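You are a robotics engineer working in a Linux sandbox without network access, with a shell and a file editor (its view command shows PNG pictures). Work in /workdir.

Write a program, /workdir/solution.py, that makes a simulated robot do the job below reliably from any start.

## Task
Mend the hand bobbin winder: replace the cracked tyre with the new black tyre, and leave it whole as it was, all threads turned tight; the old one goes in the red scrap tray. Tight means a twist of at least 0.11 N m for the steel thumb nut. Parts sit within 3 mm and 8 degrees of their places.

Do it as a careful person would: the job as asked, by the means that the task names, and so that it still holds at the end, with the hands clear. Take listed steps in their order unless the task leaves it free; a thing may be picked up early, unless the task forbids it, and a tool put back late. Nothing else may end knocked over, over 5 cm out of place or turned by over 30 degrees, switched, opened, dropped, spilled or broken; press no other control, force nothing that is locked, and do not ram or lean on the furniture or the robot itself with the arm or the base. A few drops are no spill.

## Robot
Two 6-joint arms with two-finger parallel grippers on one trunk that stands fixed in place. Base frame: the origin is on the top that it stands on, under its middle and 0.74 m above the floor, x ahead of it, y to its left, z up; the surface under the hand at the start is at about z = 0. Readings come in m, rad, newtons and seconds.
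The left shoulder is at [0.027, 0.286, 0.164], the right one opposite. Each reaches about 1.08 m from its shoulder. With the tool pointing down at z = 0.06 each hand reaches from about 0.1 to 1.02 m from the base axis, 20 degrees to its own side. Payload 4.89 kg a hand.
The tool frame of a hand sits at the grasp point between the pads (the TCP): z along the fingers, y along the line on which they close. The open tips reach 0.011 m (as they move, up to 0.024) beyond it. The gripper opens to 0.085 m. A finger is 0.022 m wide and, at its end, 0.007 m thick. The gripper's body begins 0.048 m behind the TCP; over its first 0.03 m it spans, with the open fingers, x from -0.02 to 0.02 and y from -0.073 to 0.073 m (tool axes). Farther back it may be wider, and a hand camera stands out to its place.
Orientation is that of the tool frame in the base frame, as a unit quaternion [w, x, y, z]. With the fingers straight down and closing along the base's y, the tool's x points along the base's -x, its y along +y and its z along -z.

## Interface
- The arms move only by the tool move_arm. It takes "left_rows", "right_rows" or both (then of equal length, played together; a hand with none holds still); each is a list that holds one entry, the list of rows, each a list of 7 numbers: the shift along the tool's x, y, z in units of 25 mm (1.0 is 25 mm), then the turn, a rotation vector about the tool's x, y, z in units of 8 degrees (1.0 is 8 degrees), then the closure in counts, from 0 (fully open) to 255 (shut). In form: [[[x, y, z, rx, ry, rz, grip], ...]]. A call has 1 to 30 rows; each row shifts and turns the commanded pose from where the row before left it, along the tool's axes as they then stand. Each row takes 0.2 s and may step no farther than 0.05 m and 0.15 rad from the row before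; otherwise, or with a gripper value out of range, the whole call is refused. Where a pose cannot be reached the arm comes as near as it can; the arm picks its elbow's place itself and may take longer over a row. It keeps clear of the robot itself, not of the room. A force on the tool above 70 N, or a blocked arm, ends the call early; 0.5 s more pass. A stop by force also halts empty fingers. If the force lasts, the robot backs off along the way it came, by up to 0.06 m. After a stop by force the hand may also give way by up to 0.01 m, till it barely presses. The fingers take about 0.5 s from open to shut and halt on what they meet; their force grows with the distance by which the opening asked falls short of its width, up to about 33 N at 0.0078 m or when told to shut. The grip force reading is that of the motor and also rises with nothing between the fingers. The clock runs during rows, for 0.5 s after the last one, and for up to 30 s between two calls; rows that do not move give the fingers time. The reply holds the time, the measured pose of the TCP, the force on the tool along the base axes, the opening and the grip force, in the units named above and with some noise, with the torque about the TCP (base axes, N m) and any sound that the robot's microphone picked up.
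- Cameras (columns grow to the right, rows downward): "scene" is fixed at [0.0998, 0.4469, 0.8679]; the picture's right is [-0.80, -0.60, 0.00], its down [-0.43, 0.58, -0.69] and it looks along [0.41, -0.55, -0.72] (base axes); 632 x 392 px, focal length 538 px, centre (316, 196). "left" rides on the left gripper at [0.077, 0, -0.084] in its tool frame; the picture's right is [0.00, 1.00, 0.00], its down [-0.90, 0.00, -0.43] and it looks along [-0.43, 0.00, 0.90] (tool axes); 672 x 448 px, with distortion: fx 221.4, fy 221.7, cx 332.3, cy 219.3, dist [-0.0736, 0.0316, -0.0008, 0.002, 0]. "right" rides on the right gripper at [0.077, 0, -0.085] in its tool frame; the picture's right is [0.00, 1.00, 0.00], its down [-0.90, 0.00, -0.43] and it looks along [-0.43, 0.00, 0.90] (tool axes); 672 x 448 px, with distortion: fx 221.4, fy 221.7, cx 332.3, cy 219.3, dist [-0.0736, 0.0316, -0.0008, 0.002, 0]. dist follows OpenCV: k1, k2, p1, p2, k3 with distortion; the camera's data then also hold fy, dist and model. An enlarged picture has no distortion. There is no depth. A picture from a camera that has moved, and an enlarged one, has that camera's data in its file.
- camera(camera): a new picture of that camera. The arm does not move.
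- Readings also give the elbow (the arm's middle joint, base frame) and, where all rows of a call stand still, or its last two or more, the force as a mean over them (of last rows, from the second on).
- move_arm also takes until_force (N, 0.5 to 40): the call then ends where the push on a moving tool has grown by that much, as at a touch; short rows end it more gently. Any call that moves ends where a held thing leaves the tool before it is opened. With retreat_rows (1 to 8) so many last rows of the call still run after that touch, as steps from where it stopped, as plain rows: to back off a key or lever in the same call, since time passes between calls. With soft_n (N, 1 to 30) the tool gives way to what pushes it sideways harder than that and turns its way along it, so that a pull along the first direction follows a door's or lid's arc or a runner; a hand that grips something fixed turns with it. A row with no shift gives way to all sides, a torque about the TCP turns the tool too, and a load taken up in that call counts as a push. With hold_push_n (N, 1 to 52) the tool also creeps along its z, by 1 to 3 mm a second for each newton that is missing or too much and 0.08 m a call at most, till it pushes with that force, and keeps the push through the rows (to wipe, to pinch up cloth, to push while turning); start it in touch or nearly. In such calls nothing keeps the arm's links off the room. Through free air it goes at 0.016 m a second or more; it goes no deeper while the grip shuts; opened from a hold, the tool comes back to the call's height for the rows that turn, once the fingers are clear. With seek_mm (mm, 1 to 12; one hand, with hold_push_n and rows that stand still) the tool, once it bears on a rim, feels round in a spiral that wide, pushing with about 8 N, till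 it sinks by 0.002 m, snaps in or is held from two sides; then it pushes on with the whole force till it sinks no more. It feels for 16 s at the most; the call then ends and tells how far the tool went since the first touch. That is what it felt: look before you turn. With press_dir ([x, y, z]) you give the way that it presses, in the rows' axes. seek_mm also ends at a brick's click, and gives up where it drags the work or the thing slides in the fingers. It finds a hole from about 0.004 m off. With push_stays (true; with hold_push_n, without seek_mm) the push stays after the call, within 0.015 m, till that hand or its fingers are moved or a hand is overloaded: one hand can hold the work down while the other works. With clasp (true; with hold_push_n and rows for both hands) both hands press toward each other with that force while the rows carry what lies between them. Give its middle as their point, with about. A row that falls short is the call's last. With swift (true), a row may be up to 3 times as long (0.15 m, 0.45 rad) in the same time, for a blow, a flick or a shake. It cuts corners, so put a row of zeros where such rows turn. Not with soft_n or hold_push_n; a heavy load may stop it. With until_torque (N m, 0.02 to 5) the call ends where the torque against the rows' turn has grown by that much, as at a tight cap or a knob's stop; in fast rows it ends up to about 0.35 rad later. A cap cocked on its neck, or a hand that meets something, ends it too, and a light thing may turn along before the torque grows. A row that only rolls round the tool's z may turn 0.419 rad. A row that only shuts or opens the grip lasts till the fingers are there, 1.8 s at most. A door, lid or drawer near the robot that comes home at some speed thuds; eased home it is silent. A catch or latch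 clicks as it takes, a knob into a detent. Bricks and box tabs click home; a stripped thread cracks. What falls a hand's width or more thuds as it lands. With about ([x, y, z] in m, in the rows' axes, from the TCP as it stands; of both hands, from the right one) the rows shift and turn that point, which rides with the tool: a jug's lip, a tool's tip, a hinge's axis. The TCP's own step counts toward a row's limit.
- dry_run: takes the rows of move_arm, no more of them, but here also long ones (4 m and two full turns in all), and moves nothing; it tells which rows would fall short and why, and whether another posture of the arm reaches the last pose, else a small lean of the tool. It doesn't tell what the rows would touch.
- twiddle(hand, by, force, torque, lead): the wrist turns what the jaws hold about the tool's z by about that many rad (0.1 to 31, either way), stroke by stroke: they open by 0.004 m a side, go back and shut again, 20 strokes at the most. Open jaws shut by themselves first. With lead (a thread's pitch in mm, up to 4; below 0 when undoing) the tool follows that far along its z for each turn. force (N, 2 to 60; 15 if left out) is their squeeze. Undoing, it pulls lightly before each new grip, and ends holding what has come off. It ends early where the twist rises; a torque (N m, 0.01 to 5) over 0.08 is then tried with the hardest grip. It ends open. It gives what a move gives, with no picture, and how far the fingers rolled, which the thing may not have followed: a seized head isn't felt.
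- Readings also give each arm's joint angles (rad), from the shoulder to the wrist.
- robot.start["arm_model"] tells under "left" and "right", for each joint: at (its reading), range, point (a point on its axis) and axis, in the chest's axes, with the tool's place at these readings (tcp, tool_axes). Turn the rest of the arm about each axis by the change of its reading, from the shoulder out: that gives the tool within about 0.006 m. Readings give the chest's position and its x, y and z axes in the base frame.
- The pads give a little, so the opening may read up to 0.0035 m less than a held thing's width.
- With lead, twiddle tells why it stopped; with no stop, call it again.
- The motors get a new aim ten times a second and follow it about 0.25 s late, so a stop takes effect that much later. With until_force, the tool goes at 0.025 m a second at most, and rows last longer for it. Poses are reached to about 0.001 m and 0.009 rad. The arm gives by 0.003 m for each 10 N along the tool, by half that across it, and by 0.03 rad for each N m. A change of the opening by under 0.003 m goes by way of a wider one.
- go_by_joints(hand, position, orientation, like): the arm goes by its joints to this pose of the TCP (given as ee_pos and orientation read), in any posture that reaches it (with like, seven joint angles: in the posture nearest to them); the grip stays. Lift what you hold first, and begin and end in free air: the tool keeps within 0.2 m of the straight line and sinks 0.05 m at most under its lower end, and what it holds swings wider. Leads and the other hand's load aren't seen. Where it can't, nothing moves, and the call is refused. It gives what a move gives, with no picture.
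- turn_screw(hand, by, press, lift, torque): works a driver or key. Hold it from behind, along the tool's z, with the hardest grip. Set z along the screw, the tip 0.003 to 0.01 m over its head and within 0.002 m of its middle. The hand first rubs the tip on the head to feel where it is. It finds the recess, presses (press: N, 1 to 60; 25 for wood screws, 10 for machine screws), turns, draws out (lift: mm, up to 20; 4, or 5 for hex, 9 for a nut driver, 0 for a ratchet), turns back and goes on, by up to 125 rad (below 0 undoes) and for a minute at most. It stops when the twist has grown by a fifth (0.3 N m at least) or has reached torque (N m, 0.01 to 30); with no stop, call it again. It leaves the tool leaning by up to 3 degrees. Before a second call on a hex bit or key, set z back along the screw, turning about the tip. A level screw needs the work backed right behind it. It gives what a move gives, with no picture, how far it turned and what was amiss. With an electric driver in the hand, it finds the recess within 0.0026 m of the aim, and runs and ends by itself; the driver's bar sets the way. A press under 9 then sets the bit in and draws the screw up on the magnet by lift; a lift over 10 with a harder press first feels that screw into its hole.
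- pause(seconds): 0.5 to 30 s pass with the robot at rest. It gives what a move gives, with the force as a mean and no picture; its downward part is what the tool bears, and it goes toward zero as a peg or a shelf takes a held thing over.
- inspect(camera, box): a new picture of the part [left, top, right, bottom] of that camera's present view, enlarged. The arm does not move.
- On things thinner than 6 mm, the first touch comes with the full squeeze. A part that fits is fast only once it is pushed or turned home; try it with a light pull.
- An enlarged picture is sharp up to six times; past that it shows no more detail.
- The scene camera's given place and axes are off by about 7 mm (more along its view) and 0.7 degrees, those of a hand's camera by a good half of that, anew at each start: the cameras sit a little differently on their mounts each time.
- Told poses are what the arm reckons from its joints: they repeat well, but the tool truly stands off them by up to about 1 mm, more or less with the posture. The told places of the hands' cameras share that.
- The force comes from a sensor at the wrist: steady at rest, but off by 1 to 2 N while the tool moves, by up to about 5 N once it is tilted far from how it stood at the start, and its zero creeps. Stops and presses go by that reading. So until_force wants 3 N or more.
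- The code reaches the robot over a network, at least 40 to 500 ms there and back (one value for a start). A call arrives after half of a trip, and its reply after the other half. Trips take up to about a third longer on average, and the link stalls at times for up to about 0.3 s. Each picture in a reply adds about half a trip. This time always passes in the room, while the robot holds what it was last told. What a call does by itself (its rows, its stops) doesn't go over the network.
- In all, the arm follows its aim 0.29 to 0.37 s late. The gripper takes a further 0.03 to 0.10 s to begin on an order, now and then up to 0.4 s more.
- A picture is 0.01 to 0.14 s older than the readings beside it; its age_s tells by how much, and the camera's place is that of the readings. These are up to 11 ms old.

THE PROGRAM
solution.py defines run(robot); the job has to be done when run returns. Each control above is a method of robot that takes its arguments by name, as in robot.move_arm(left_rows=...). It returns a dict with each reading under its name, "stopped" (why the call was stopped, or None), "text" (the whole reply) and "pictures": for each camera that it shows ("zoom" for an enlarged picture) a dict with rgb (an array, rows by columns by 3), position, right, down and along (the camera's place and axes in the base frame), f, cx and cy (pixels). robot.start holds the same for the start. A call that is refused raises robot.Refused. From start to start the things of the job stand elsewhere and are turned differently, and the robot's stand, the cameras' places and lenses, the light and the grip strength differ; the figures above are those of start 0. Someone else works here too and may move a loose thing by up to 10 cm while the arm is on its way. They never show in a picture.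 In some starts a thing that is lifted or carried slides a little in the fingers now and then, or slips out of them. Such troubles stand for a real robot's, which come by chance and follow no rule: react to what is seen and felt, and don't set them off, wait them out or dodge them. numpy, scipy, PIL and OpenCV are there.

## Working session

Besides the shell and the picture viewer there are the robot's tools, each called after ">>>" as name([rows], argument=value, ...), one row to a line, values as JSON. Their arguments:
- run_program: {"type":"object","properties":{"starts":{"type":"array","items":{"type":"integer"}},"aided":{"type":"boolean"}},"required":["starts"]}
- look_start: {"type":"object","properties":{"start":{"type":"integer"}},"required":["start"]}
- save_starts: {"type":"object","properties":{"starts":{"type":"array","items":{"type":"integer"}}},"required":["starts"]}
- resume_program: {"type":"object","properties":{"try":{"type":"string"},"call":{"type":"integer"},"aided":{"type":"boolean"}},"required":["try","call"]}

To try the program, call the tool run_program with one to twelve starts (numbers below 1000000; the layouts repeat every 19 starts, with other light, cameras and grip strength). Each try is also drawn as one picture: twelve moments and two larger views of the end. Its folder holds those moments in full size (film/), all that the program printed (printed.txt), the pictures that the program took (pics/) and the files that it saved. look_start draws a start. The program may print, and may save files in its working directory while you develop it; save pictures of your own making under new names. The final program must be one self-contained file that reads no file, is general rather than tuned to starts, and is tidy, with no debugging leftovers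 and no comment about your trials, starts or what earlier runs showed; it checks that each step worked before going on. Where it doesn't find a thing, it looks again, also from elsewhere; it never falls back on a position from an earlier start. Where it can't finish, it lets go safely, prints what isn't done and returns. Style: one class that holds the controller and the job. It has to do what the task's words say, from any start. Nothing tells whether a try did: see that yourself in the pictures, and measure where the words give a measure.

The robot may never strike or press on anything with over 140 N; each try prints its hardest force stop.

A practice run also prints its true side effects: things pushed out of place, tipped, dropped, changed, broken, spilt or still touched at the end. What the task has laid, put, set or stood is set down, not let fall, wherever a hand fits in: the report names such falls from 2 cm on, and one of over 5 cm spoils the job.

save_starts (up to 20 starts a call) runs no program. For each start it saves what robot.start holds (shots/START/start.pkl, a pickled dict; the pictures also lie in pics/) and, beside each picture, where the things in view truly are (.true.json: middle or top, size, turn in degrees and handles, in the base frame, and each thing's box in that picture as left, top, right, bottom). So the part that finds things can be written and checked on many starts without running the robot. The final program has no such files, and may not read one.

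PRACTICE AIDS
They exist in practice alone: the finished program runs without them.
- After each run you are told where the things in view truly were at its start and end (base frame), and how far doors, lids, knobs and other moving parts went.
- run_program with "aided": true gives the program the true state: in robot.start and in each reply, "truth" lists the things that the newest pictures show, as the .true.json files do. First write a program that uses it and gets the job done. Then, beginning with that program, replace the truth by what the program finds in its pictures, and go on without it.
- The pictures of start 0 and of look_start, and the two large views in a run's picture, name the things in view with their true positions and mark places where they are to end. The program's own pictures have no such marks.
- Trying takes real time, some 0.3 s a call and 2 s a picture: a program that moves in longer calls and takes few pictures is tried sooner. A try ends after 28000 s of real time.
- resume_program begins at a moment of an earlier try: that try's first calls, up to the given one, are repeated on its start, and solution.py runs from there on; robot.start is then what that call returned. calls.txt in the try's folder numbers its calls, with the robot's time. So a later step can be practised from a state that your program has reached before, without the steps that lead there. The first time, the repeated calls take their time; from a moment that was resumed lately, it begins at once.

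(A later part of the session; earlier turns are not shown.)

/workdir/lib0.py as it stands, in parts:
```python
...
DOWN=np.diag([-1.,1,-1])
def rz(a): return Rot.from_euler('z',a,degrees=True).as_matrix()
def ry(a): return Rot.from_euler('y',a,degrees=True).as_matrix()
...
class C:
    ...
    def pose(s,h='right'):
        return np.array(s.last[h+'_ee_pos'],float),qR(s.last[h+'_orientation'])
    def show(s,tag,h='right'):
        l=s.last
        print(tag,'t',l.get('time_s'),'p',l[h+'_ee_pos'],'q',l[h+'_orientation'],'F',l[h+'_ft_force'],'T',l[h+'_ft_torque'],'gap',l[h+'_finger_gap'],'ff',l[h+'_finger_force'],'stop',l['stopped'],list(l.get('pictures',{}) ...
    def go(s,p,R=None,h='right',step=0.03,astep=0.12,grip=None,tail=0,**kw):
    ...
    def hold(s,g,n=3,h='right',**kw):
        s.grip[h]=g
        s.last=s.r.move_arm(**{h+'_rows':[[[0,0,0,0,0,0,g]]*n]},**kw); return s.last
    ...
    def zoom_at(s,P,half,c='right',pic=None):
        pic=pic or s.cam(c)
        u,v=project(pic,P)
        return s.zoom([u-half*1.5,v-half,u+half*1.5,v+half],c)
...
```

>>> run_program(starts=[0], aided=true)

```text
start 0: the program ran to its end; ended at 130 s after 37 calls; force stops 0; side effects: none; picture: runs/003_start0/film.png
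truly, at the start (base frame, m): drive wheel middle [0.373, 0.03, 0.054], turned -90.0 degrees; black tyre middle [0.356, -0.264, 0.014], turned -54.0 degrees; brass flange middle [0.373, -0.036, 0.05], turned -90.0 degrees; teal bobbin middle [0.373, -0.036, 0.059], turned -90.0 degrees; axle cap middle [0.373, 0.03, 0.058], turned -90.0 degrees; steel thumb nut middle [0.373, -0.036, 0.073], turned -90.0 degrees; cracked tyre middle [0.373, -0.037, 0.04], turned -90.0 degrees; scrap top [0.393, 0.24, 0.013], turned -90.0 degrees; hand winder leaflet middle [0.641, 0.0, 0.133], turned -90.0 degrees; red scrap tray middle [0.393, 0.24, 0.02], turned -90.0 degrees; pink baby t-shirt middle [0.427, -0.497, 0.033], its own corners (two of the hem, then the upper outer ends) [[0.461, -0.473, 0.007], [0.477, -0.539, 0.002], [0.463, -0.559, 0.001], [0.359, -0.442, 0.001]], the middle of its top edge [0.447, -0.535, 0.041], 21% lying open; hand winder base middle [0.373, 0.0, 0.043], turned -90.0 degrees; cream project board middle [0.373, 0.0, 0.005], turned -90.0 degrees
truly, at the end (base frame, m): drive wheel middle [0.373, 0.03, 0.054], turned -90.0 degrees; black tyre middle [0.356, -0.264, 0.014], turned -54.0 degrees; brass flange middle [0.373, -0.037, 0.05], turned -90.0 degrees; teal bobbin middle [0.373, -0.037, 0.059], turned -90.0 degrees; axle cap middle [0.373, 0.03, 0.058], turned -90.0 degrees; steel thumb nut middle [0.373, -0.037, 0.075], turned 11.0 degrees; cracked tyre middle [0.373, -0.037, 0.04], turned -90.0 degrees; scrap top [0.393, 0.24, 0.013], turned -90.0 degrees; hand winder base middle [0.373, 0.0, 0.043], turned -90.0 degrees; cream project board middle [0.373, 0.0, 0.005], turned -90.0 degrees; hand winder leaflet middle [0.641, 0.0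, 0.133], turned -90.0 degrees; red scrap tray middle [0.393, 0.24, 0.02], turned -90.0 degrees; yellow baby t-shirt middle [0.426, 0.504, 0.032], its own corners (two of the hem, then the upper outer ends) [[0.479, 0.538, 0.002], [0.443, 0.513, 0.002], [0.351, 0.553, 0.006], [0.472, 0.414, 0.001]], the middle of its top edge [0.35, 0.456, 0.008], 24% lying open
ap 0.0212 ff 0.0 stop None []
hold t 41.6 p [0.3499, -0.1802, 0.0331] q [-0.001, -0.707, 0.707, 0.001] F [-0.5, -0.3, 0.1] T [0.03, -0.03, 0.01] gap 0.0212 ff 0.0 stop None []
g255 t 43.4 p [0.3499, -0.1802, 0.0446] q [-0.001, -0.707, 0.707, 0.001] F [-0.2, 0.4, -0.4] T [-0.06, -0.04, -0.01] gap 0.0 ff 24.4 stop None []
touch t 45.8 p [0.3504, -0.1802, 0.0328] q [-0.001, -0.707, 0.707, 0.001] F [0.0, 0.0, 0.6] T [-0.04, 0.03, 0.02] gap 0.0 ff 24.6 stop stopped in row 9 (right hand): the force on the tool changed by as much as was asked; the commanded pose now lies on the row's line, as far along as the tool got []
pause t 46.9 p [0.3504, -0.1802, 0.0328] q [-0.001, -0.707, 0.707, 0.001] F [0.1, -0.2, 0.4] T [0.01, 0.04, 0.02] gap 0.0 ff 24.5 stop None []
hold t 48.3 p [0.3504, -0.1802, 0.0328] q [-0.001, -0.707, 0.707, 0.001] F [0.3, 0.1, 0.3] T [-0.04, 0.07, 0.03] gap 0.0 ff 24.4 stop None []
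over t 52.2 p [0.3732, -0.0365, 0.1303] q [-0.001, -0.706, 0.708, 0.002] F [-0.2, -0.4, 0.1] T [0.07, -0.02, -0.01] gap 0.0412 ff 0.1 stop None []
at t 54.2 p [0.3732, -0.0364, 0.0936] q [-0.001, -0.706, 0.708, 0.002] F [-0.2, 0.5, 0.0] T [-0.08, -0.01, 0.0] gap 0.0412 ff 0.0 stop None []
time_s: 129.8
left_ee_pos: [0.3794, 0.3995, 0.3304]
left_orientation: [0.0, 0.0, 1.0, 0.0]
left_ft_force: [0.2, -0.2, 0.0]
left_mean force: [-0.08, -0.16, 0.2]
left_ft_torque: [0.02, 0.01, 0.0]
left_finger_gap: 0.0851
left_finger_force: 0.0
left_joint angles: [-0.368, -0.489, 0.0, 1.974, 1.485, 1.571, -0.368]
left_elbow: [-0.1242, 0.3418, 0.5389]
right_ee_pos: [0.3731, -0.0368, 0.0962]
right_orientation: [-0.001, 0.996, 0.091, -0.005]
right_ft_force: [-0.2, 0.0, 0.4]
right_mean force: [-0.04, -0.17, 0.08]
right_ft_torque: [0.0, -0.01, 0.0]
right_finger_gap: 0.036
right_finger_force: 0.1
right_joint angles: [0.607, 0.168, 0.0, 2.075, 2.236, 1.564, -2.716]
right_elbow: [0.1138, -0.3739, 0.583]
chest position: [-0.0002, -0.0001, 0.1639]
chest axes: [[1.0, 0.0, 0.0], [0.0, 1.0, 0.0], [0.0, 0.0, 1.0]]
fingers rolled: -14.329
strokes: 7
dict_keys(['stopped', 'text', 'time_s', 'left_ee_pos', 'left_orientation', 'left_ft_force', 'left_mean force', 'left_ft_torque', 'left_finger_gap', 'left_finger_force', 'left_joint angles', 'left_elbow', 'right_ee_pos', 'right_orientation', 'right_ft_force', 'right_mean force', 'right_ft_torque', 'right_finger_gap', 'right_finger_force', 'right_joint angles', 'right_elbow', 'chest position', 'chest axes', 'fingers rolled', 'strokes', 'truth', 'pictures'])
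```

```bash
cd /workdir; head -24 runs/003_start0/printed.txt | cut -c1-200; tail -5 runs/003_start0/calls.txt; cat > mont.py <<'E'
import sys,glob
from PIL import Image,ImageDraw
def mont(files,out,cols=2,scale=1.0,rot=False):
    ims=[Image.open(f).convert('RGB') for f in files]
    w,h=int(672*scale),int(448*scale)
    W=Image.new('RGB',(w*cols,h*((len(ims)+cols-1)//cols)))
    for i,(im,f) in enumerate(zip(ims,files)):
        im.thumbnail((w,h))
        if rot: im=im.rotate(180)
        ImageDraw.Draw(im).text((3,3),f.split('/')[-1],fill=(255,255,0))
        W.paste(im,(w*(i%cols),h*(i//cols)))
    W.save(out)
if __name__=='__main__':
    a=sys.argv[1:]
    mont(a[3:],'pics/m.png',int(a[0]),float(a[1]),a[2]=='r')
E
python3 mont.py 2 1 r runs/003_start0/pics/*zoom.png
```

```text
a t 2.6 p [0.4198, -0.2001, 0.3004] q [0.001, 0.0, 1.0, -0.001] F [1.0, 0.1, 0.1] T [-0.01, 0.15, -0.01] gap 0.0851 ff 0.1 stop None []
l t 5.4 p [0.3792, 0.3995, 0.3304] q [0.001, 0.0, 1.0, -0.001] F [0.8, -0.2, 1.2] T [0.06, 0.11, 0.0] gap 0.0851 ff 0.1 stop None []
b t 7.6 p [0.4503, -0.0001, 0.2697] q [0.298, 0.001, 0.955, 0.001] F [0.7, -1.9, 0.6] T [0.25, 0.11, 0.15] gap 0.0851 ff 0.1 stop None []
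g0 t 14.5 p [0.3501, -0.1796, 0.0452] q [-0.003, 0.707, -0.707, -0.001] F [0.1, -0.1, 0.3] T [-0.01, 0.03, 0.01] gap 0.0851 ff 0.1 stop None []
touch t 18.2 p [0.3503, -0.1796, 0.0198] q [-0.002, 0.707, -0.707, -0.002] F [-0.2, 0.2, 1.3] T [-0.05, 0.01, 0.01] gap 0.0851 ff 0.3 stop stopped in row 15 (right hand): the force on the tool changed
pause t 19.3 p [0.3503, -0.1796, 0.0198] q [-0.002, 0.707, -0.707, -0.002] F [0.0, 0.2, 0.8] T [-0.04, 0.06, 0.01] gap 0.0851 ff 0.7 stop None []
hold t 20.7 p [0.3502, -0.1796, 0.0198] q [-0.002, 0.707, -0.707, -0.002] F [-0.2, 0.1, 0.6] T [-0.05, 0.03, 0.01] gap 0.0851 ff 0.6 stop None []
g100 t 22.6 p [0.3495, -0.1799, 0.0448] q [-0.001, 0.707, -0.707, 0.003] F [0.4, 0.5, -0.8] T [-0.06, 0.06, -0.01] gap 0.0524 ff 0.0 stop None []
touch t 25.3 p [0.35, -0.1801, 0.0295] q [-0.001, 0.707, -0.707, 0.002] F [0.1, 0.5, 0.7] T [-0.05, 0.04, -0.02] gap 0.0524 ff 0.4 stop stopped in row 11 (right hand): the force on the tool changed by
pause t 26.4 p [0.35, -0.1801, 0.0296] q [-0.001, 0.707, -0.707, 0.003] F [-0.1, 0.2, 0.7] T [-0.04, 0.05, -0.01] gap 0.0524 ff 0.2 stop None []
hold t 27.9 p [0.35, -0.1801, 0.0296] q [-0.001, 0.707, -0.707, 0.003] F [-0.4, 0.3, 0.2] T [-0.06, -0.01, -0.01] gap 0.0524 ff 0.2 stop None []
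g160 t 29.7 p [0.3501, -0.1799, 0.0448] q [-0.001, -0.707, 0.707, 0.001] F [-0.3, 0.4, -0.3] T [-0.07, -0.04, -0.02] gap 0.0311 ff 0.0 stop None []
touch t 32.2 p [0.3503, -0.1797, 0.0324] q [-0.001, -0.707, 0.707, 0.001] F [-0.3, 0.1, 0.7] T [-0.03, 0.0, 0.01] gap 0.0311 ff 0.1 stop stopped in row 9 (right hand): the force on the tool changed by
pause t 33.3 p [0.3504, -0.1797, 0.0324] q [-0.001, -0.707, 0.707, 0.001] F [-0.3, 0.1, 0.4] T [-0.02, -0.02, 0.01] gap 0.0311 ff 0.0 stop None []
hold t 34.8 p [0.3504, -0.1797, 0.0324] q [-0.001, -0.707, 0.707, 0.001] F [-0.1, 0.1, 0.3] T [-0.02, -0.01, 0.01] gap 0.0311 ff 0.0 stop None []
g190 t 36.6 p [0.3495, -0.1805, 0.045] q [-0.001, -0.707, 0.707, 0.001] F [0.0, 0.7, -1.0] T [-0.11, 0.02, -0.02] gap 0.0212 ff 0.2 stop None []
touch t 39.0 p [0.3498, -0.1802, 0.0331] q [-0.001, -0.707, 0.707, 0.001] F [-0.1, -0.1, 0.7] T [-0.01, 0.05, 0.0] gap 0.0212 ff 0.2 stop stopped in row 9 (right hand): the force on the tool changed b
pause t 40.1 p [0.3499, -0.1802, 0.0331] q [-0.001, -0.707, 0.707, 0.001] F [-0.1, 0.1, 0.5] T [-0.04, 0.04, 0.0] gap 0.0212 ff 0.0 stop None []
hold t 41.6 p [0.3499, -0.1802, 0.0331] q [-0.001, -0.707, 0.707, 0.001] F [-0.5, -0.3, 0.1] T [0.03, -0.03, 0.01] gap 0.0212 ff 0.0 stop None []
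g255 t 43.4 p [0.3499, -0.1802, 0.0446] q [-0.001, -0.707, 0.707, 0.001] F [-0.2, 0.4, -0.4] T [-0.06, -0.04, -0.01] gap 0.0 ff 24.4 stop None []
touch t 45.8 p [0.3504, -0.1802, 0.0328] q [-0.001, -0.707, 0.707, 0.001] F [0.0, 0.0, 0.6] T [-0.04, 0.03, 0.02] gap 0.0 ff 24.6 stop stopped in row 9 (right hand): the force on the tool changed by a
pause t 46.9 p [0.3504, -0.1802, 0.0328] q [-0.001, -0.707, 0.707, 0.001] F [0.1, -0.2, 0.4] T [0.01, 0.04, 0.02] gap 0.0 ff 24.5 stop None []
hold t 48.3 p [0.3504, -0.1802, 0.0328] q [-0.001, -0.707, 0.707, 0.001] F [0.3, 0.1, 0.3] T [-0.04, 0.07, 0.03] gap 0.0 ff 24.4 stop None []
over t 52.2 p [0.3732, -0.0365, 0.1303] q [-0.001, -0.706, 0.708, 0.002] F [-0.2, -0.4, 0.1] T [0.07, -0.02, -0.01] gap 0.0412 ff 0.1 stop None []
33 54.3 s camera
34 54.5 s inspect
35 129.8 s twiddle
36 130.0 s camera
37 130.1 s inspect
```

View /workdir/pics/m.png

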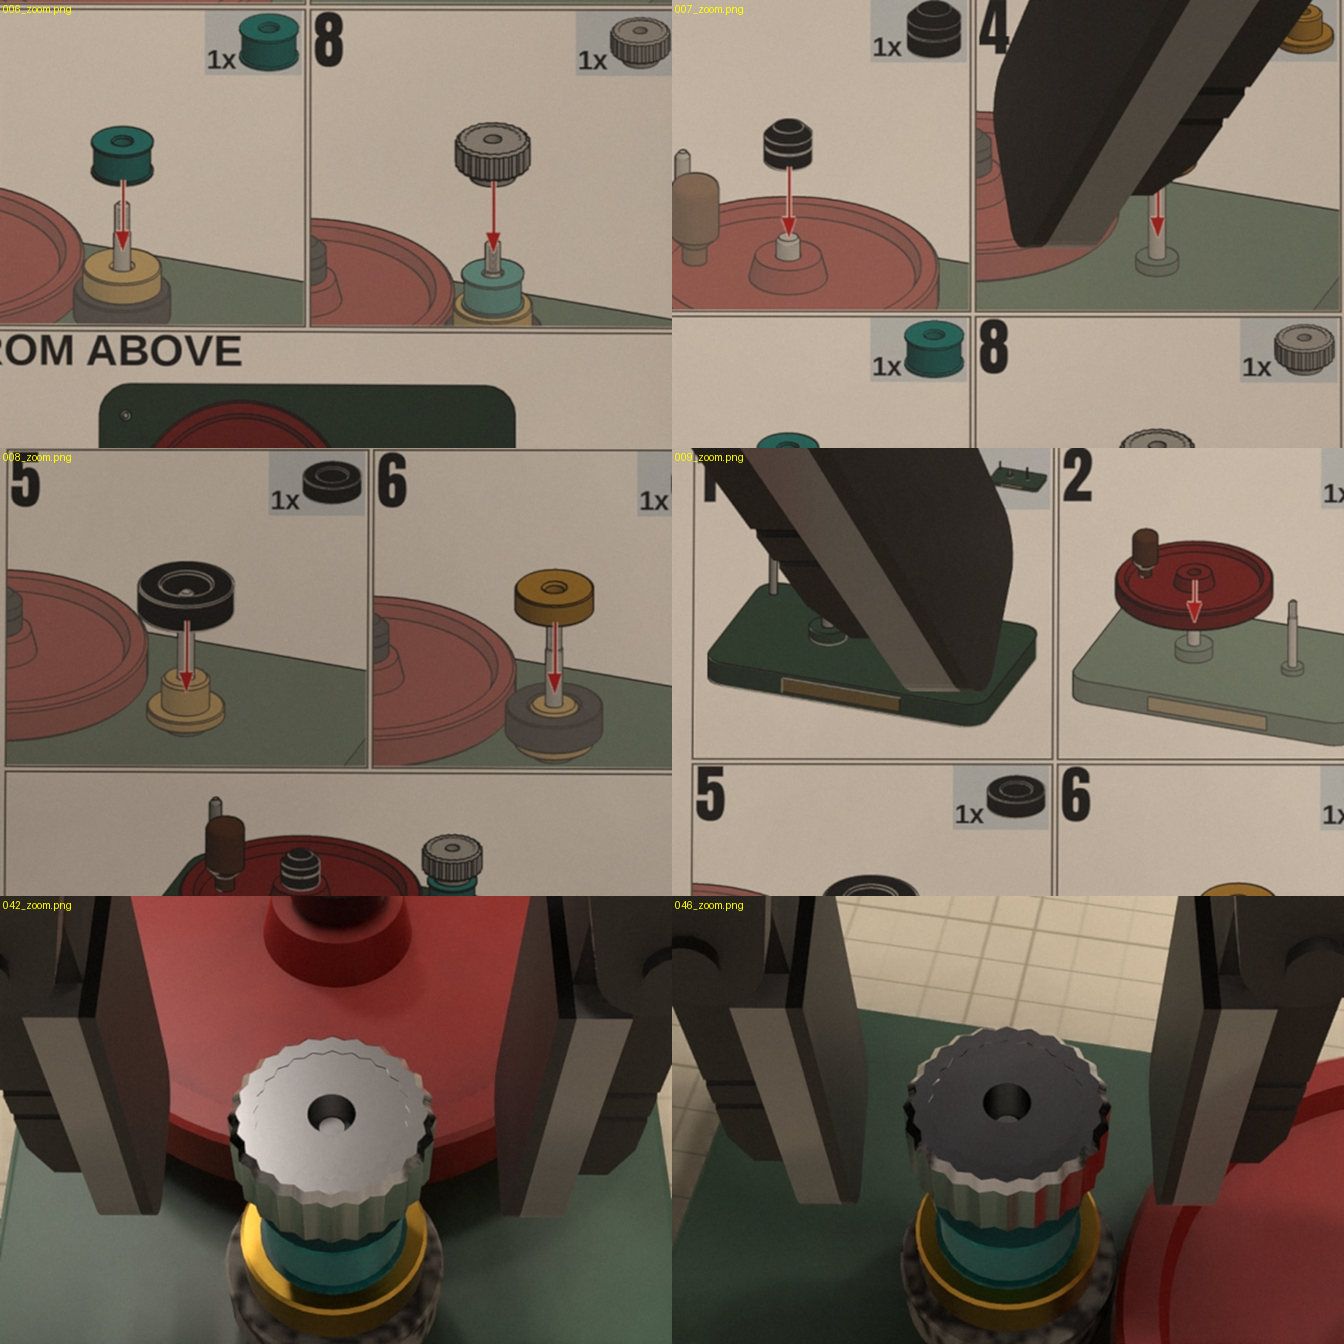

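```bash
cd /workdir; cat >> lib0.py <<'E'
def tr(rep,names=('steel thumb nut','teal bobbin','brass flange','cracked tyre','black tyre','winder pulley','hand winder base')):
    print('   ',[(t['name'].split()[-1] if 'tyre' not in t['name'] else t['name'],t['centre'],t['yaw'],t.get('tilt')) for t in rep.get('truth',[]) if t['name'] in names])
def extra(rep):
    print('   ',{k:v for k,v in rep.items() if not k.startswith(('left','chest')) and k not in('text','truth','pictures','right_elbow')})
E
cat > exp3.py <<'E'
def run(robot):
    c=C(robot)
    nut=np.array([0.373,-0.036,0.073])
    for i in range(6):
        c.last=robot.twiddle(hand='right',by=-31,force=30,lead=-1.0); extra(c.last)
        tr(robot.camera(camera='right'))
        if c.last['right_finger_gap']<0.027: break
    c.zoom_at(nut,45)
E
cat lib0.py exp3.py > solution.py
```

```text
(no output)
```

>>> resume_program(try="runs/003_start0", call=37, aided=true)

```text
start 0: the program ran to its end; ended at 256 s after 6 calls; force stops 0; side effects: bw nut is still touched; picture: runs/004_start0/film.png
truly, at the start (base frame, m): drive wheel middle [0.373, 0.03, 0.054], turned -90.0 degrees; black tyre middle [0.356, -0.264, 0.014], turned -54.0 degrees; brass flange middle [0.373, -0.036, 0.05], turned -90.0 degrees; teal bobbin middle [0.373, -0.036, 0.059], turned -90.0 degrees; axle cap middle [0.373, 0.03, 0.058], turned -90.0 degrees; steel thumb nut middle [0.373, -0.036, 0.073], turned -90.0 degrees; cracked tyre middle [0.373, -0.037, 0.04], turned -90.0 degrees; scrap top [0.393, 0.24, 0.013], turned -90.0 degrees; hand winder leaflet middle [0.641, 0.0, 0.133], turned -90.0 degrees; red scrap tray middle [0.393, 0.24, 0.02], turned -90.0 degrees; pink baby t-shirt middle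 [0.427, -0.497, 0.033], its own corners (two of the hem, then the upper outer ends) [[0.461, -0.473, 0.007], [0.477, -0.539, 0.002], [0.463, -0.559, 0.001], [0.359, -0.442, 0.001]], the middle of its top edge [0.447, -0.535, 0.041], 21% lying open; hand winder base middle [0.373, 0.0, 0.043], turned -90.0 degrees; cream project board middle [0.373, 0.0, 0.005], turned -90.0 degrees
truly, at the end (base frame, m): drive wheel middle [0.373, 0.03, 0.054], turned -90.0 degrees; black tyre middle [0.356, -0.264, 0.014], turned -54.0 degrees; brass flange middle [0.373, -0.037, 0.05], turned -90.0 degrees; teal bobbin middle [0.373, -0.037, 0.059], turned -90.0 degrees; axle cap middle [0.373, 0.03, 0.058], turned -90.0 degrees; steel thumb nut middle [0.372, -0.037, 0.083], turned 10.0 degrees; cracked tyre middle [0.373, -0.037, 0.04], turned -90.0 degrees; scrap top [0.393, 0.24, 0.013], turned -90.0 degrees; hand winder base middle [0.373, 0.0, 0.043], turned -90.0 degrees; cream project board middle [0.373, 0.0, 0.005], turned -90.0 degrees; hand winder leaflet middle [0.641, 0.0, 0.133], turned -90.0 degrees; red scrap tray middle [0.393, 0.24, 0.02], turned -90.0 degrees; yellow baby t-shirt middle [0.426, 0.504, 0.032], its own corners (two of the hem, then the upper outer ends) [[0.479, 0.538, 0.002], [0.443, 0.513, 0.002], [0.351, 0.553, 0.006], [0.472, 0.414, 0.001]], the middle of its top edge [0.35, 0.456, 0.008], 24% lying open
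    {'stopped': None, 'time_s': 193.4, 'right_ee_pos': [0.3734, -0.0365, 0.0972], 'right_orientation': [0.005, 0.996, 0.09, -0.004], 'right_ft_force': [0.5, -0.3, 0.2], 'right_mean force': [0.21, -0.5, 0.42], 'right_ft_torque': [0.02, 0.08, 0.0], 'right_finger_gap': 0.036, 'right_finger_force': 0.0, 'right_joint angles': [0.614, 0.169, 0.0, 2.068, 2.225, 1.576, -2.707], 'fingers rolled': -12.566, 'strokes': 5}
    [('black tyre', [0.356, -0.264, 0.014], -54.0, 0), ('flange', [0.373, -0.037, 0.05], -90.0, 0), ('bobbin', [0.373, -0.037, 0.059], -90.0, 0), ('nut', [0.373, -0.037, 0.077], 11.0, 0), ('cracked tyre', [0.373, -0.037, 0.04], -90.0, 0), ('base', [0.373, 0.0, 0.043], -90.0, 0)]
    {'stopped': 'it has come off its thread and is still held', 'time_s': 255.4, 'right_ee_pos': [0.373, -0.0367, 0.1046], 'right_orientation': [0.004, 0.996, 0.087, 0.002], 'right_ft_force': [0.1, -1.1, -0.3], 'right_ft_torque': [0.13, 0.06, -0.01], 'right_finger_gap': 0.0239, 'right_finger_force': 32.5, 'right_joint angles': [0.616, 0.154, 0.0, 2.066, 2.22, 1.581, -2.698], 'fingers rolled': -12.566, 'strokes': 5}
    [('black tyre', [0.356, -0.264, 0.014], -54.0, 0), ('flange', [0.373, -0.037, 0.05], -90.0, 0), ('bobbin', [0.373, -0.037, 0.059], -90.0, 0), ('nut', [0.372, -0.037, 0.083], 10.0, 1), ('cracked tyre', [0.373, -0.037, 0.04], -90.0, 0), ('base', [0.373, 0.0, 0.043], -90.0, 0)]
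```

```bash
cd /workdir; cat > exp4.py <<'E'
R9=rz(90)@DOWN
def snap(c,P,half=45):
    r=c.r.camera(camera='right'); tr(r)
    c.zoom_at(P,half,pic=r['pictures']['right'])
def tip(c):
    p,R=c.pose(); return p+R[:,2]*0.018
def run(robot):
    c=C(robot); c.grip['right']=255
    S=np.array([0.373,-0.0366])
    p,R=c.pose()
    c.go([*p[:2],0.115],R,step=0.005); c.show('up'); snap(c,tip(c))
    c.go([*S,0.115],R9); c.show('turned'); snap(c,tip(c))
    def park(xy,z):
        c.go([*xy,c.pose()[0][2]],R9); c.go([*xy,z+0.008],R9); 
        c.go([*xy,z-0.004],R9,step=0.001,until_force=3); c.show('down'); snap(c,tip(c))
        c.hold(120); c.go([*xy,z+0.02],R9); snap(c,[*xy,0.015]); c.go([*xy,0.11],R9)
    park([0.43,-0.15],0.037)
    for name,z,xy,zz in (('bobbin',0.080,[0.37,-0.15],0.035),('flange',0.071,[0.31,-0.15],0.034),('tyre',0.060,[0.31,-0.21],0.034)):
        c.go([*S,0.11],R9,grip=120,tail=1); snap(c,[*S,z-0.015])
        c.go([*S,z],R9,step=0.01,tail=1); c.show(name); snap(c,tip(c))
        for g in (150,160,170,180,190,200,210,220,255):
            c.hold(g,n=2); c.show('g%d'%g)
        snap(c,tip(c))
        for i in range(4):
            c.go([*S,z+0.003*(i+1)],R9,step=0.001,tail=2); c.show('lift')
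        c.go([*S,0.112],R9,step=0.005); c.show('lift'); snap(c,tip(c))
        park(xy,zz)
    c.go([*S,0.11],R9,grip=0,tail=1); snap(c,[*S,0.055])
    c.go([S[0],S[1]-0.01,0.09],rz(90)@ry(-35)@DOWN); snap(c,[*S,0.055],55)
E
cat lib0.py exp4.py > solution.py
```

```text
(no output)
```

>>> resume_program(try="runs/004_start0", call=43, aided=true)

```text
start 0: the program ran to its end; ended at 392 s after 124 calls; force stops 0; side effects: none; picture: runs/005_start0/film.png
truly, at the start (base frame, m): drive wheel middle [0.373, 0.03, 0.054], turned -90.0 degrees; black tyre middle [0.356, -0.264, 0.014], turned -54.0 degrees; brass flange middle [0.373, -0.036, 0.05], turned -90.0 degrees; teal bobbin middle [0.373, -0.036, 0.059], turned -90.0 degrees; axle cap middle [0.373, 0.03, 0.058], turned -90.0 degrees; steel thumb nut middle [0.373, -0.036, 0.073], turned -90.0 degrees; cracked tyre middle [0.373, -0.037, 0.04], turned -90.0 degrees; scrap top [0.393, 0.24, 0.013], turned -90.0 degrees; hand winder leaflet middle [0.641, 0.0, 0.133], turned -90.0 degrees; red scrap tray middle [0.393, 0.24, 0.02], turned -90.0 degrees; pink baby t-shirt middle [0.427, -0.497, 0.033], its own corners (two of the hem, then the upper outer ends) [[0.461, -0.473, 0.007], [0.477, -0.539, 0.002], [0.463, -0.559, 0.001], [0.359, -0.442, 0.001]], the middle of its top edge [0.447, -0.535, 0.041], 21% lying open; hand winder base middle [0.373, 0.0, 0.043], turned -90.0 degrees; cream project board middle [0.373, 0.0, 0.005], turned -90.0 degrees
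truly, at the end (base frame, m): drive wheel middle [0.373, 0.03, 0.054], turned -90.0 degrees; winder pulley middle [0.373, -0.037, 0.038], turned -89.0 degrees; black tyre middle [0.356, -0.264, 0.014], turned -54.0 degrees; brass flange middle [0.31, -0.149, 0.013], turned -90.0 degrees; teal bobbin middle [0.37, -0.15, 0.015], turned -90.0 degrees; axle cap middle [0.373, 0.03, 0.058], turned -90.0 degrees; steel thumb nut middle [0.429, -0.149, 0.016], turned -90.0 degrees; cracked tyre middle [0.31, -0.21, 0.014], turned -90.0 degrees; scrap top [0.393, 0.24, 0.013], turned -90.0 degrees; hand winder base middle [0.373, 0.0, 0.043], turned -90.0 degrees; cream project board middle [0.373, 0.0, 0.005], turned -90.0 degrees; hand winder leaflet middle [0.641, 0.0, 0.133], turned -90.0 degrees; red scrap tray middle [0.393, 0.24, 0.02], turned -90.0 degrees; yellow baby t-shirt middle [0.426, 0.504, 0.032], its own corners (two of the hem, then the upper outer ends) [[0.479, 0.538, 0.002], [0.443, 0.513, 0.002], [0.351, 0.553, 0.006], [0.472, 0.414, 0.001]], the middle of its top edge [0.35, 0.456, 0.008], 24% lying open
0.0] gap 0.0311 ff 32.1 stop None []
lift t 368.6 p [0.3732, -0.0367, 0.0663] q [0.001, -0.706, 0.708, 0.002] F [-0.1, -0.4, -0.3] T [0.04, 0.01, -0.02] gap 0.0311 ff 31.9 stop None []
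lift t 370.4 p [0.3725, -0.0371, 0.0688] q [0.001, -0.706, 0.708, 0.002] F [1.0, 0.2, -0.1] T [0.02, 0.06, -0.03] gap 0.0311 ff 32.0 stop None []
lift t 372.4 p [0.3728, -0.0361, 0.072] q [0.0, 0.709, -0.705, 0.002] F [0.1, -0.3, -0.3] T [0.03, 0.03, -0.03] gap 0.0311 ff 32.4 stop None []
lift t 375.0 p [0.3729, -0.0369, 0.1118] q [-0.004, -0.706, 0.708, -0.002] F [-0.1, -0.1, -0.3] T [-0.02, 0.0, -0.01] gap 0.0311 ff 32.0 stop None []
    [('pulley', [0.373, -0.037, 0.038], -89.0, 0), ('black tyre', [0.356, -0.264, 0.014], -54.0, 0), ('flange', [0.31, -0.149, 0.013], -90.0, 0), ('bobbin', [0.37, -0.15, 0.015], -90.0, 0), ('nut', [0.429, -0.149, 0.016], -90.0, 0), ('cracked tyre', [0.373, -0.037, 0.091], -90.0, 0), ('base', [0.373, 0.0, 0.043], -90.0, 0)]
down t 382.0 p [0.3098, -0.2097, 0.0347] q [0.0, 0.708, -0.707, 0.001] F [0.0, -0.3, 0.8] T [0.03, 0.0, 0.0] gap 0.0311 ff 32.1 stop stopped in row 12 (right hand): the force on the tool changed by as much as was asked; the commanded pose now lies on the row's line, as far along as the tool got []
    [('pulley', [0.373, -0.037, 0.038], -89.0, 0), ('black tyre', [0.356, -0.264, 0.014], -54.0, 0), ('flange', [0.31, -0.149, 0.013], -90.0, 0), ('bobbin', [0.37, -0.15, 0.015], -90.0, 0), ('nut', [0.429, -0.149, 0.016], -90.0, 0), ('cracked tyre', [0.31, -0.21, 0.014], -90.0, 1), ('base', [0.373, 0.0, 0.043], -90.0, 0)]
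    [('black tyre', [0.356, -0.264, 0.014], -54.0, 0), ('flange', [0.31, -0.149, 0.013], -90.0, 0), ('bobbin', [0.37, -0.15, 0.015], -90.0, 0), ('nut', [0.429, -0.149, 0.016], -90.0, 0), ('cracked tyre', [0.31, -0.21, 0.014], -90.0, 0), ('base', [0.373, 0.0, 0.043], -90.0, 0)]
    [('pulley', [0.373, -0.037, 0.038], -89.0, 0), ('black tyre', [0.356, -0.264, 0.014], -54.0, 0), ('flange', [0.31, -0.149, 0.013], -90.0, 0), ('bobbin', [0.37, -0.15, 0.015], -90.0, 0), ('nut', [0.429, -0.149, 0.016], -90.0, 0), ('cracked tyre', [0.31, -0.21, 0.014], -90.0, 0), ('base', [0.373, 0.0, 0.043], -90.0, 0)]
    [('pulley', [0.373, -0.037, 0.038], -89.0, 0), ('black tyre', [0.356, -0.264, 0.014], -54.0, 0), ('flange', [0.31, -0.149, 0.013], -90.0, 0), ('bobbin', [0.37, -0.15, 0.015], -90.0, 0), ('nut', [0.429, -0.149, 0.016], -90.0, 0), ('cracked tyre', [0.31, -0.21, 0.014], -90.0, 0), ('base', [0.373, 0.0, 0.043], -90.0, 0)]
```

```bash
cd /workdir; grep -v '^    \[' runs/005_start0/printed.txt | cut -c1-150; ls runs/005_start0/pics/*zoom.png | wc -l;  python3 mont.py 3 0.9 r $(ls runs/005_start0/pics/*zoom.png | head -12); cp pics/m.png pics/m1.png; python3 mont.py 3 0.9 r $(ls runs/005_start0/pics/*zoom.png | tail -n +13)
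```

```text
up t 257.4 p [0.373, -0.0367, 0.1153] q [0.004, 0.996, 0.087, 0.002] F [0.1, -1.0, -0.4] T [0.12, 0.03, -0.04] gap 0.0239 ff 32.5 stop None []
turned t 261.6 p [0.3732, -0.0368, 0.1153] q [-0.002, -0.706, 0.708, -0.001] F [0.1, -0.6, 0.0] T [0.07, 0.03, 0.0] gap 0.0239 ff 33.0 stop None []
down t 268.0 p [0.4296, -0.15, 0.0377] q [-0.002, 0.707, -0.707, -0.002] F [-0.2, -0.7, 0.5] T [0.09, -0.01, 0.01] gap 0.0239 ff 32.6 stop stopped in 
bobbin t 276.9 p [0.3725, -0.0365, 0.0797] q [0.002, 0.707, -0.707, -0.001] F [0.1, -0.6, 0.6] T [0.08, 0.03, 0.01] gap 0.0448 ff 0.1 stop None []
g150 t 278.8 p [0.3725, -0.0365, 0.0797] q [0.002, 0.707, -0.707, -0.001] F [-0.2, -0.8, 0.5] T [0.1, -0.01, 0.02] gap 0.0347 ff 0.2 stop None []
g160 t 280.0 p [0.3725, -0.0365, 0.0797] q [0.002, 0.707, -0.707, -0.001] F [0.1, -0.5, 0.4] T [0.06, 0.03, 0.02] gap 0.032 ff 0.0 stop None []
g170 t 281.2 p [0.3725, -0.0365, 0.0796] q [0.002, 0.707, -0.707, -0.001] F [-0.2, -0.5, 0.7] T [0.06, -0.01, 0.01] gap 0.0281 ff 0.0 stop None []
g180 t 282.4 p [0.3725, -0.0365, 0.0796] q [0.002, 0.707, -0.707, -0.001] F [-0.1, -0.7, 0.5] T [0.09, 0.01, 0.01] gap 0.0248 ff 0.0 stop None []
g190 t 283.6 p [0.3725, -0.0365, 0.0796] q [0.002, 0.707, -0.707, -0.001] F [0.1, -0.4, 0.1] T [0.04, 0.04, 0.01] gap 0.022 ff 0.0 stop None []
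g200 t 284.8 p [0.3726, -0.0365, 0.0796] q [0.002, 0.707, -0.707, -0.001] F [0.5, -0.3, 0.6] T [0.03, -0.02, 0.02] gap 0.0203 ff 6.1 stop None []
g210 t 286.2 p [0.3726, -0.0365, 0.0797] q [0.002, 0.707, -0.707, -0.001] F [-0.1, -0.5, 0.5] T [0.07, -0.02, 0.02] gap 0.0203 ff 18.2 stop None []
g220 t 287.4 p [0.3726, -0.0365, 0.0797] q [0.002, 0.707, -0.707, -0.001] F [-0.3, -0.5, 0.7] T [0.07, -0.05, 0.03] gap 0.0203 ff 32.9 stop None []
g255 t 288.7 p [0.3726, -0.0365, 0.0797] q [0.002, 0.707, -0.707, -0.001] F [0.1, -0.4, 0.6] T [0.05, 0.0, 0.03] gap 0.0203 ff 32.8 stop None []
lift t 291.1 p [0.373, -0.0362, 0.083] q [0.001, -0.707, 0.707, 0.001] F [-1.4, -2.1, -0.6] T [0.04, 0.02, -0.01] gap 0.0203 ff 32.6 stop None []
lift t 293.1 p [0.3733, -0.0366, 0.0865] q [0.001, -0.707, 0.707, -0.004] F [-0.4, -0.9, -0.2] T [0.08, -0.01, -0.01] gap 0.0203 ff 32.1 stop None []
lift t 294.9 p [0.3727, -0.0366, 0.089] q [-0.002, -0.707, 0.707, 0.002] F [0.1, -0.3, -0.1] T [0.04, 0.04, -0.02] gap 0.0203 ff 32.7 stop None []
lift t 297.0 p [0.3728, -0.0366, 0.092] q [0.002, -0.707, 0.707, 0.0] F [-0.2, -0.6, -0.4] T [0.1, -0.01, -0.01] gap 0.0203 ff 33.1 stop None []
lift t 298.8 p [0.3727, -0.0368, 0.1115] q [-0.001, -0.707, 0.707, 0.001] F [0.2, -0.8, -0.3] T [0.08, 0.05, -0.01] gap 0.0203 ff 32.9 stop None []
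down t 305.3 p [0.3708, -0.15, 0.0354] q [-0.001, 0.707, -0.707, 0.002] F [0.5, -0.5, 0.5] T [0.06, 0.09, -0.02] gap 0.0203 ff 33.0 stop stopped in ro
flange t 314.4 p [0.3729, -0.0369, 0.0711] q [-0.001, -0.706, 0.708, 0.001] F [0.0, -0.6, 0.4] T [0.06, 0.01, 0.01] gap 0.0452 ff 0.0 stop None []
g150 t 316.2 p [0.3729, -0.0369, 0.0711] q [-0.001, -0.706, 0.708, 0.001] F [-0.2, -0.6, 0.0] T [0.06, -0.03, 0.01] gap 0.0353 ff 0.0 stop None []
g160 t 317.4 p [0.3729, -0.0369, 0.0711] q [-0.001, -0.706, 0.708, 0.001] F [0.1, -0.7, 0.2] T [0.09, 0.0, 0.0] gap 0.0324 ff 0.1 stop None []
g170 t 318.6 p [0.3729, -0.0369, 0.0711] q [-0.001, -0.706, 0.708, 0.001] F [0.2, -0.7, 0.4] T [0.08, 0.03, 0.01] gap 0.0284 ff 0.1 stop None []
g180 t 319.8 p [0.3729, -0.0369, 0.0711] q [-0.001, -0.706, 0.708, 0.001] F [-0.1, -0.5, 0.5] T [0.05, -0.01, 0.02] gap 0.0252 ff 0.1 stop None []
g190 t 321.1 p [0.3729, -0.0369, 0.0711] q [-0.001, -0.706, 0.708, 0.001] F [0.2, -0.5, 0.1] T [0.05, 0.02, 0.01] gap 0.0248 ff 10.1 stop None []
g200 t 322.5 p [0.3729, -0.0369, 0.0711] q [-0.001, -0.706, 0.708, 0.001] F [0.1, -0.8, 0.3] T [0.08, 0.01, 0.02] gap 0.0248 ff 19.1 stop None []
g210 t 323.7 p [0.3729, -0.0369, 0.0711] q [-0.001, -0.706, 0.708, 0.001] F [0.0, -0.8, 0.6] T [0.1, 0.0, 0.02] gap 0.0248 ff 32.0 stop None []
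g220 t 324.9 p [0.3729, -0.0369, 0.0711] q [-0.001, -0.706, 0.708, 0.001] F [0.1, -0.6, 0.4] T [0.07, 0.02, 0.01] gap 0.0248 ff 31.9 stop None []
g255 t 326.1 p [0.3729, -0.0369, 0.0711] q [-0.001, -0.706, 0.708, 0.001] F [-0.1, -1.0, 0.5] T [0.13, -0.01, 0.01] gap 0.0248 ff 32.4 stop None []
lift t 328.3 p [0.3734, -0.0366, 0.0737] q [-0.001, -0.706, 0.708, 0.001] F [-0.2, -1.2, -0.7] T [0.08, 0.05, -0.02] gap 0.0248 ff 31.9 stop None []
lift t 330.4 p [0.3731, -0.0368, 0.077] q [-0.001, -0.706, 0.708, 0.001] F [0.4, -0.7, -0.5] T [0.08, 0.08, -0.01] gap 0.0248 ff 32.0 stop None []
lift t 332.4 p [0.3727, -0.0364, 0.0796] q [-0.002, 0.709, -0.705, 0.003] F [0.6, -2.6, -0.3] T [0.01, 0.0, -0.02] gap 0.0248 ff 31.7 stop None []
lift t 334.4 p [0.3728, -0.0364, 0.0825] q [0.001, 0.709, -0.705, -0.001] F [0.1, -0.4, -0.3] T [0.03, 0.01, -0.03] gap 0.0248 ff 32.3 stop None []
lift t 336.4 p [0.3728, -0.0367, 0.1124] q [0.0, -0.706, 0.708, 0.001] F [0.3, -0.5, -0.5] T [0.05, 0.07, -0.01] gap 0.0248 ff 31.8 stop None []
down t 342.9 p [0.3106, -0.1495, 0.0346] q [0.001, 0.708, -0.707, -0.001] F [0.0, -0.2, 0.5] T [0.02, -0.01, 0.01] gap 0.0248 ff 32.6 stop stopped in 
tyre t 352.1 p [0.374, -0.0368, 0.0605] q [0.0, 0.708, -0.707, 0.001] F [0.0, -0.8, 0.3] T [0.08, 0.01, 0.02] gap 0.0448 ff 0.0 stop None []
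g150 t 353.9 p [0.374, -0.0368, 0.0605] q [0.0, 0.708, -0.707, 0.001] F [-0.3, -0.6, 0.5] T [0.05, -0.04, 0.01] gap 0.0347 ff 0.1 stop None []
g160 t 355.1 p [0.3739, -0.0368, 0.0605] q [0.0, 0.708, -0.707, 0.001] F [-0.3, -0.6, 0.0] T [0.05, 0.04, 0.01] gap 0.032 ff 0.2 stop None []
g170 t 356.3 p [0.3734, -0.0365, 0.0606] q [0.0, 0.708, -0.707, 0.001] F [-0.1, -0.8, 0.5] T [0.09, 0.04, 0.01] gap 0.0311 ff 9.3 stop None []
g180 t 358.2 p [0.3734, -0.0365, 0.0606] q [0.001, 0.708, -0.707, 0.001] F [-0.2, -0.5, 0.3] T [0.07, 0.01, 0.02] gap 0.0311 ff 19.5 stop None []
g190 t 359.4 p [0.3734, -0.0365, 0.0606] q [0.001, 0.708, -0.707, 0.001] F [0.1, -0.5, 0.3] T [0.05, 0.05, 0.02] gap 0.0311 ff 31.5 stop None []
g200 t 360.6 p [0.3734, -0.0365, 0.0606] q [0.001, 0.708, -0.707, 0.001] F [-0.1, -0.3, 0.5] T [0.02, 0.02, 0.01] gap 0.0311 ff 32.3 stop None []
g210 t 361.8 p [0.3734, -0.0365, 0.0606] q [0.001, 0.708, -0.707, 0.001] F [0.0, -0.2, 0.1] T [0.01, 0.02, 0.01] gap 0.0311 ff 32.6 stop None []
g220 t 363.1 p [0.3734, -0.0365, 0.0606] q [0.001, 0.708, -0.707, 0.001] F [0.0, -0.4, 0.2] T [0.02, 0.04, 0.01] gap 0.0311 ff 32.5 stop None []
g255 t 364.3 p [0.3734, -0.0365, 0.0606] q [0.001, 0.708, -0.707, 0.001] F [0.1, -0.3, 0.2] T [0.03, 0.04, 0.01] gap 0.0311 ff 32.0 stop None []
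lift t 366.6 p [0.3735, -0.0366, 0.0625] q [0.0, 0.708, -0.707, 0.001] F [0.1, -0.4, -0.2] T [0.03, 0.01, 0.0] gap 0.0311 ff 32.1 stop None []
lift t 368.6 p [0.3732, -0.0367, 0.0663] q [0.001, -0.706, 0.708, 0.002] F [-0.1, -0.4, -0.3] T [0.04, 0.01, -0.02] gap 0.0311 ff 31.9 stop None []
lift t 370.4 p [0.3725, -0.0371, 0.0688] q [0.001, -0.706, 0.708, 0.002] F [1.0, 0.2, -0.1] T [0.02, 0.06, -0.03] gap 0.0311 ff 32.0 stop None []
lift t 372.4 p [0.3728, -0.0361, 0.072] q [0.0, 0.709, -0.705, 0.002] F [0.1, -0.3, -0.3] T [0.03, 0.03, -0.03] gap 0.0311 ff 32.4 stop None []
lift t 375.0 p [0.3729, -0.0369, 0.1118] q [-0.004, -0.706, 0.708, -0.002] F [-0.1, -0.1, -0.3] T [-0.02, 0.0, -0.01] gap 0.0311 ff 32.0 stop None []
down t 382.0 p [0.3098, -0.2097, 0.0347] q [0.0, 0.708, -0.707, 0.001] F [0.0, -0.3, 0.8] T [0.03, 0.0, 0.0] gap 0.0311 ff 32.1 stop stopped in row 12
25
```

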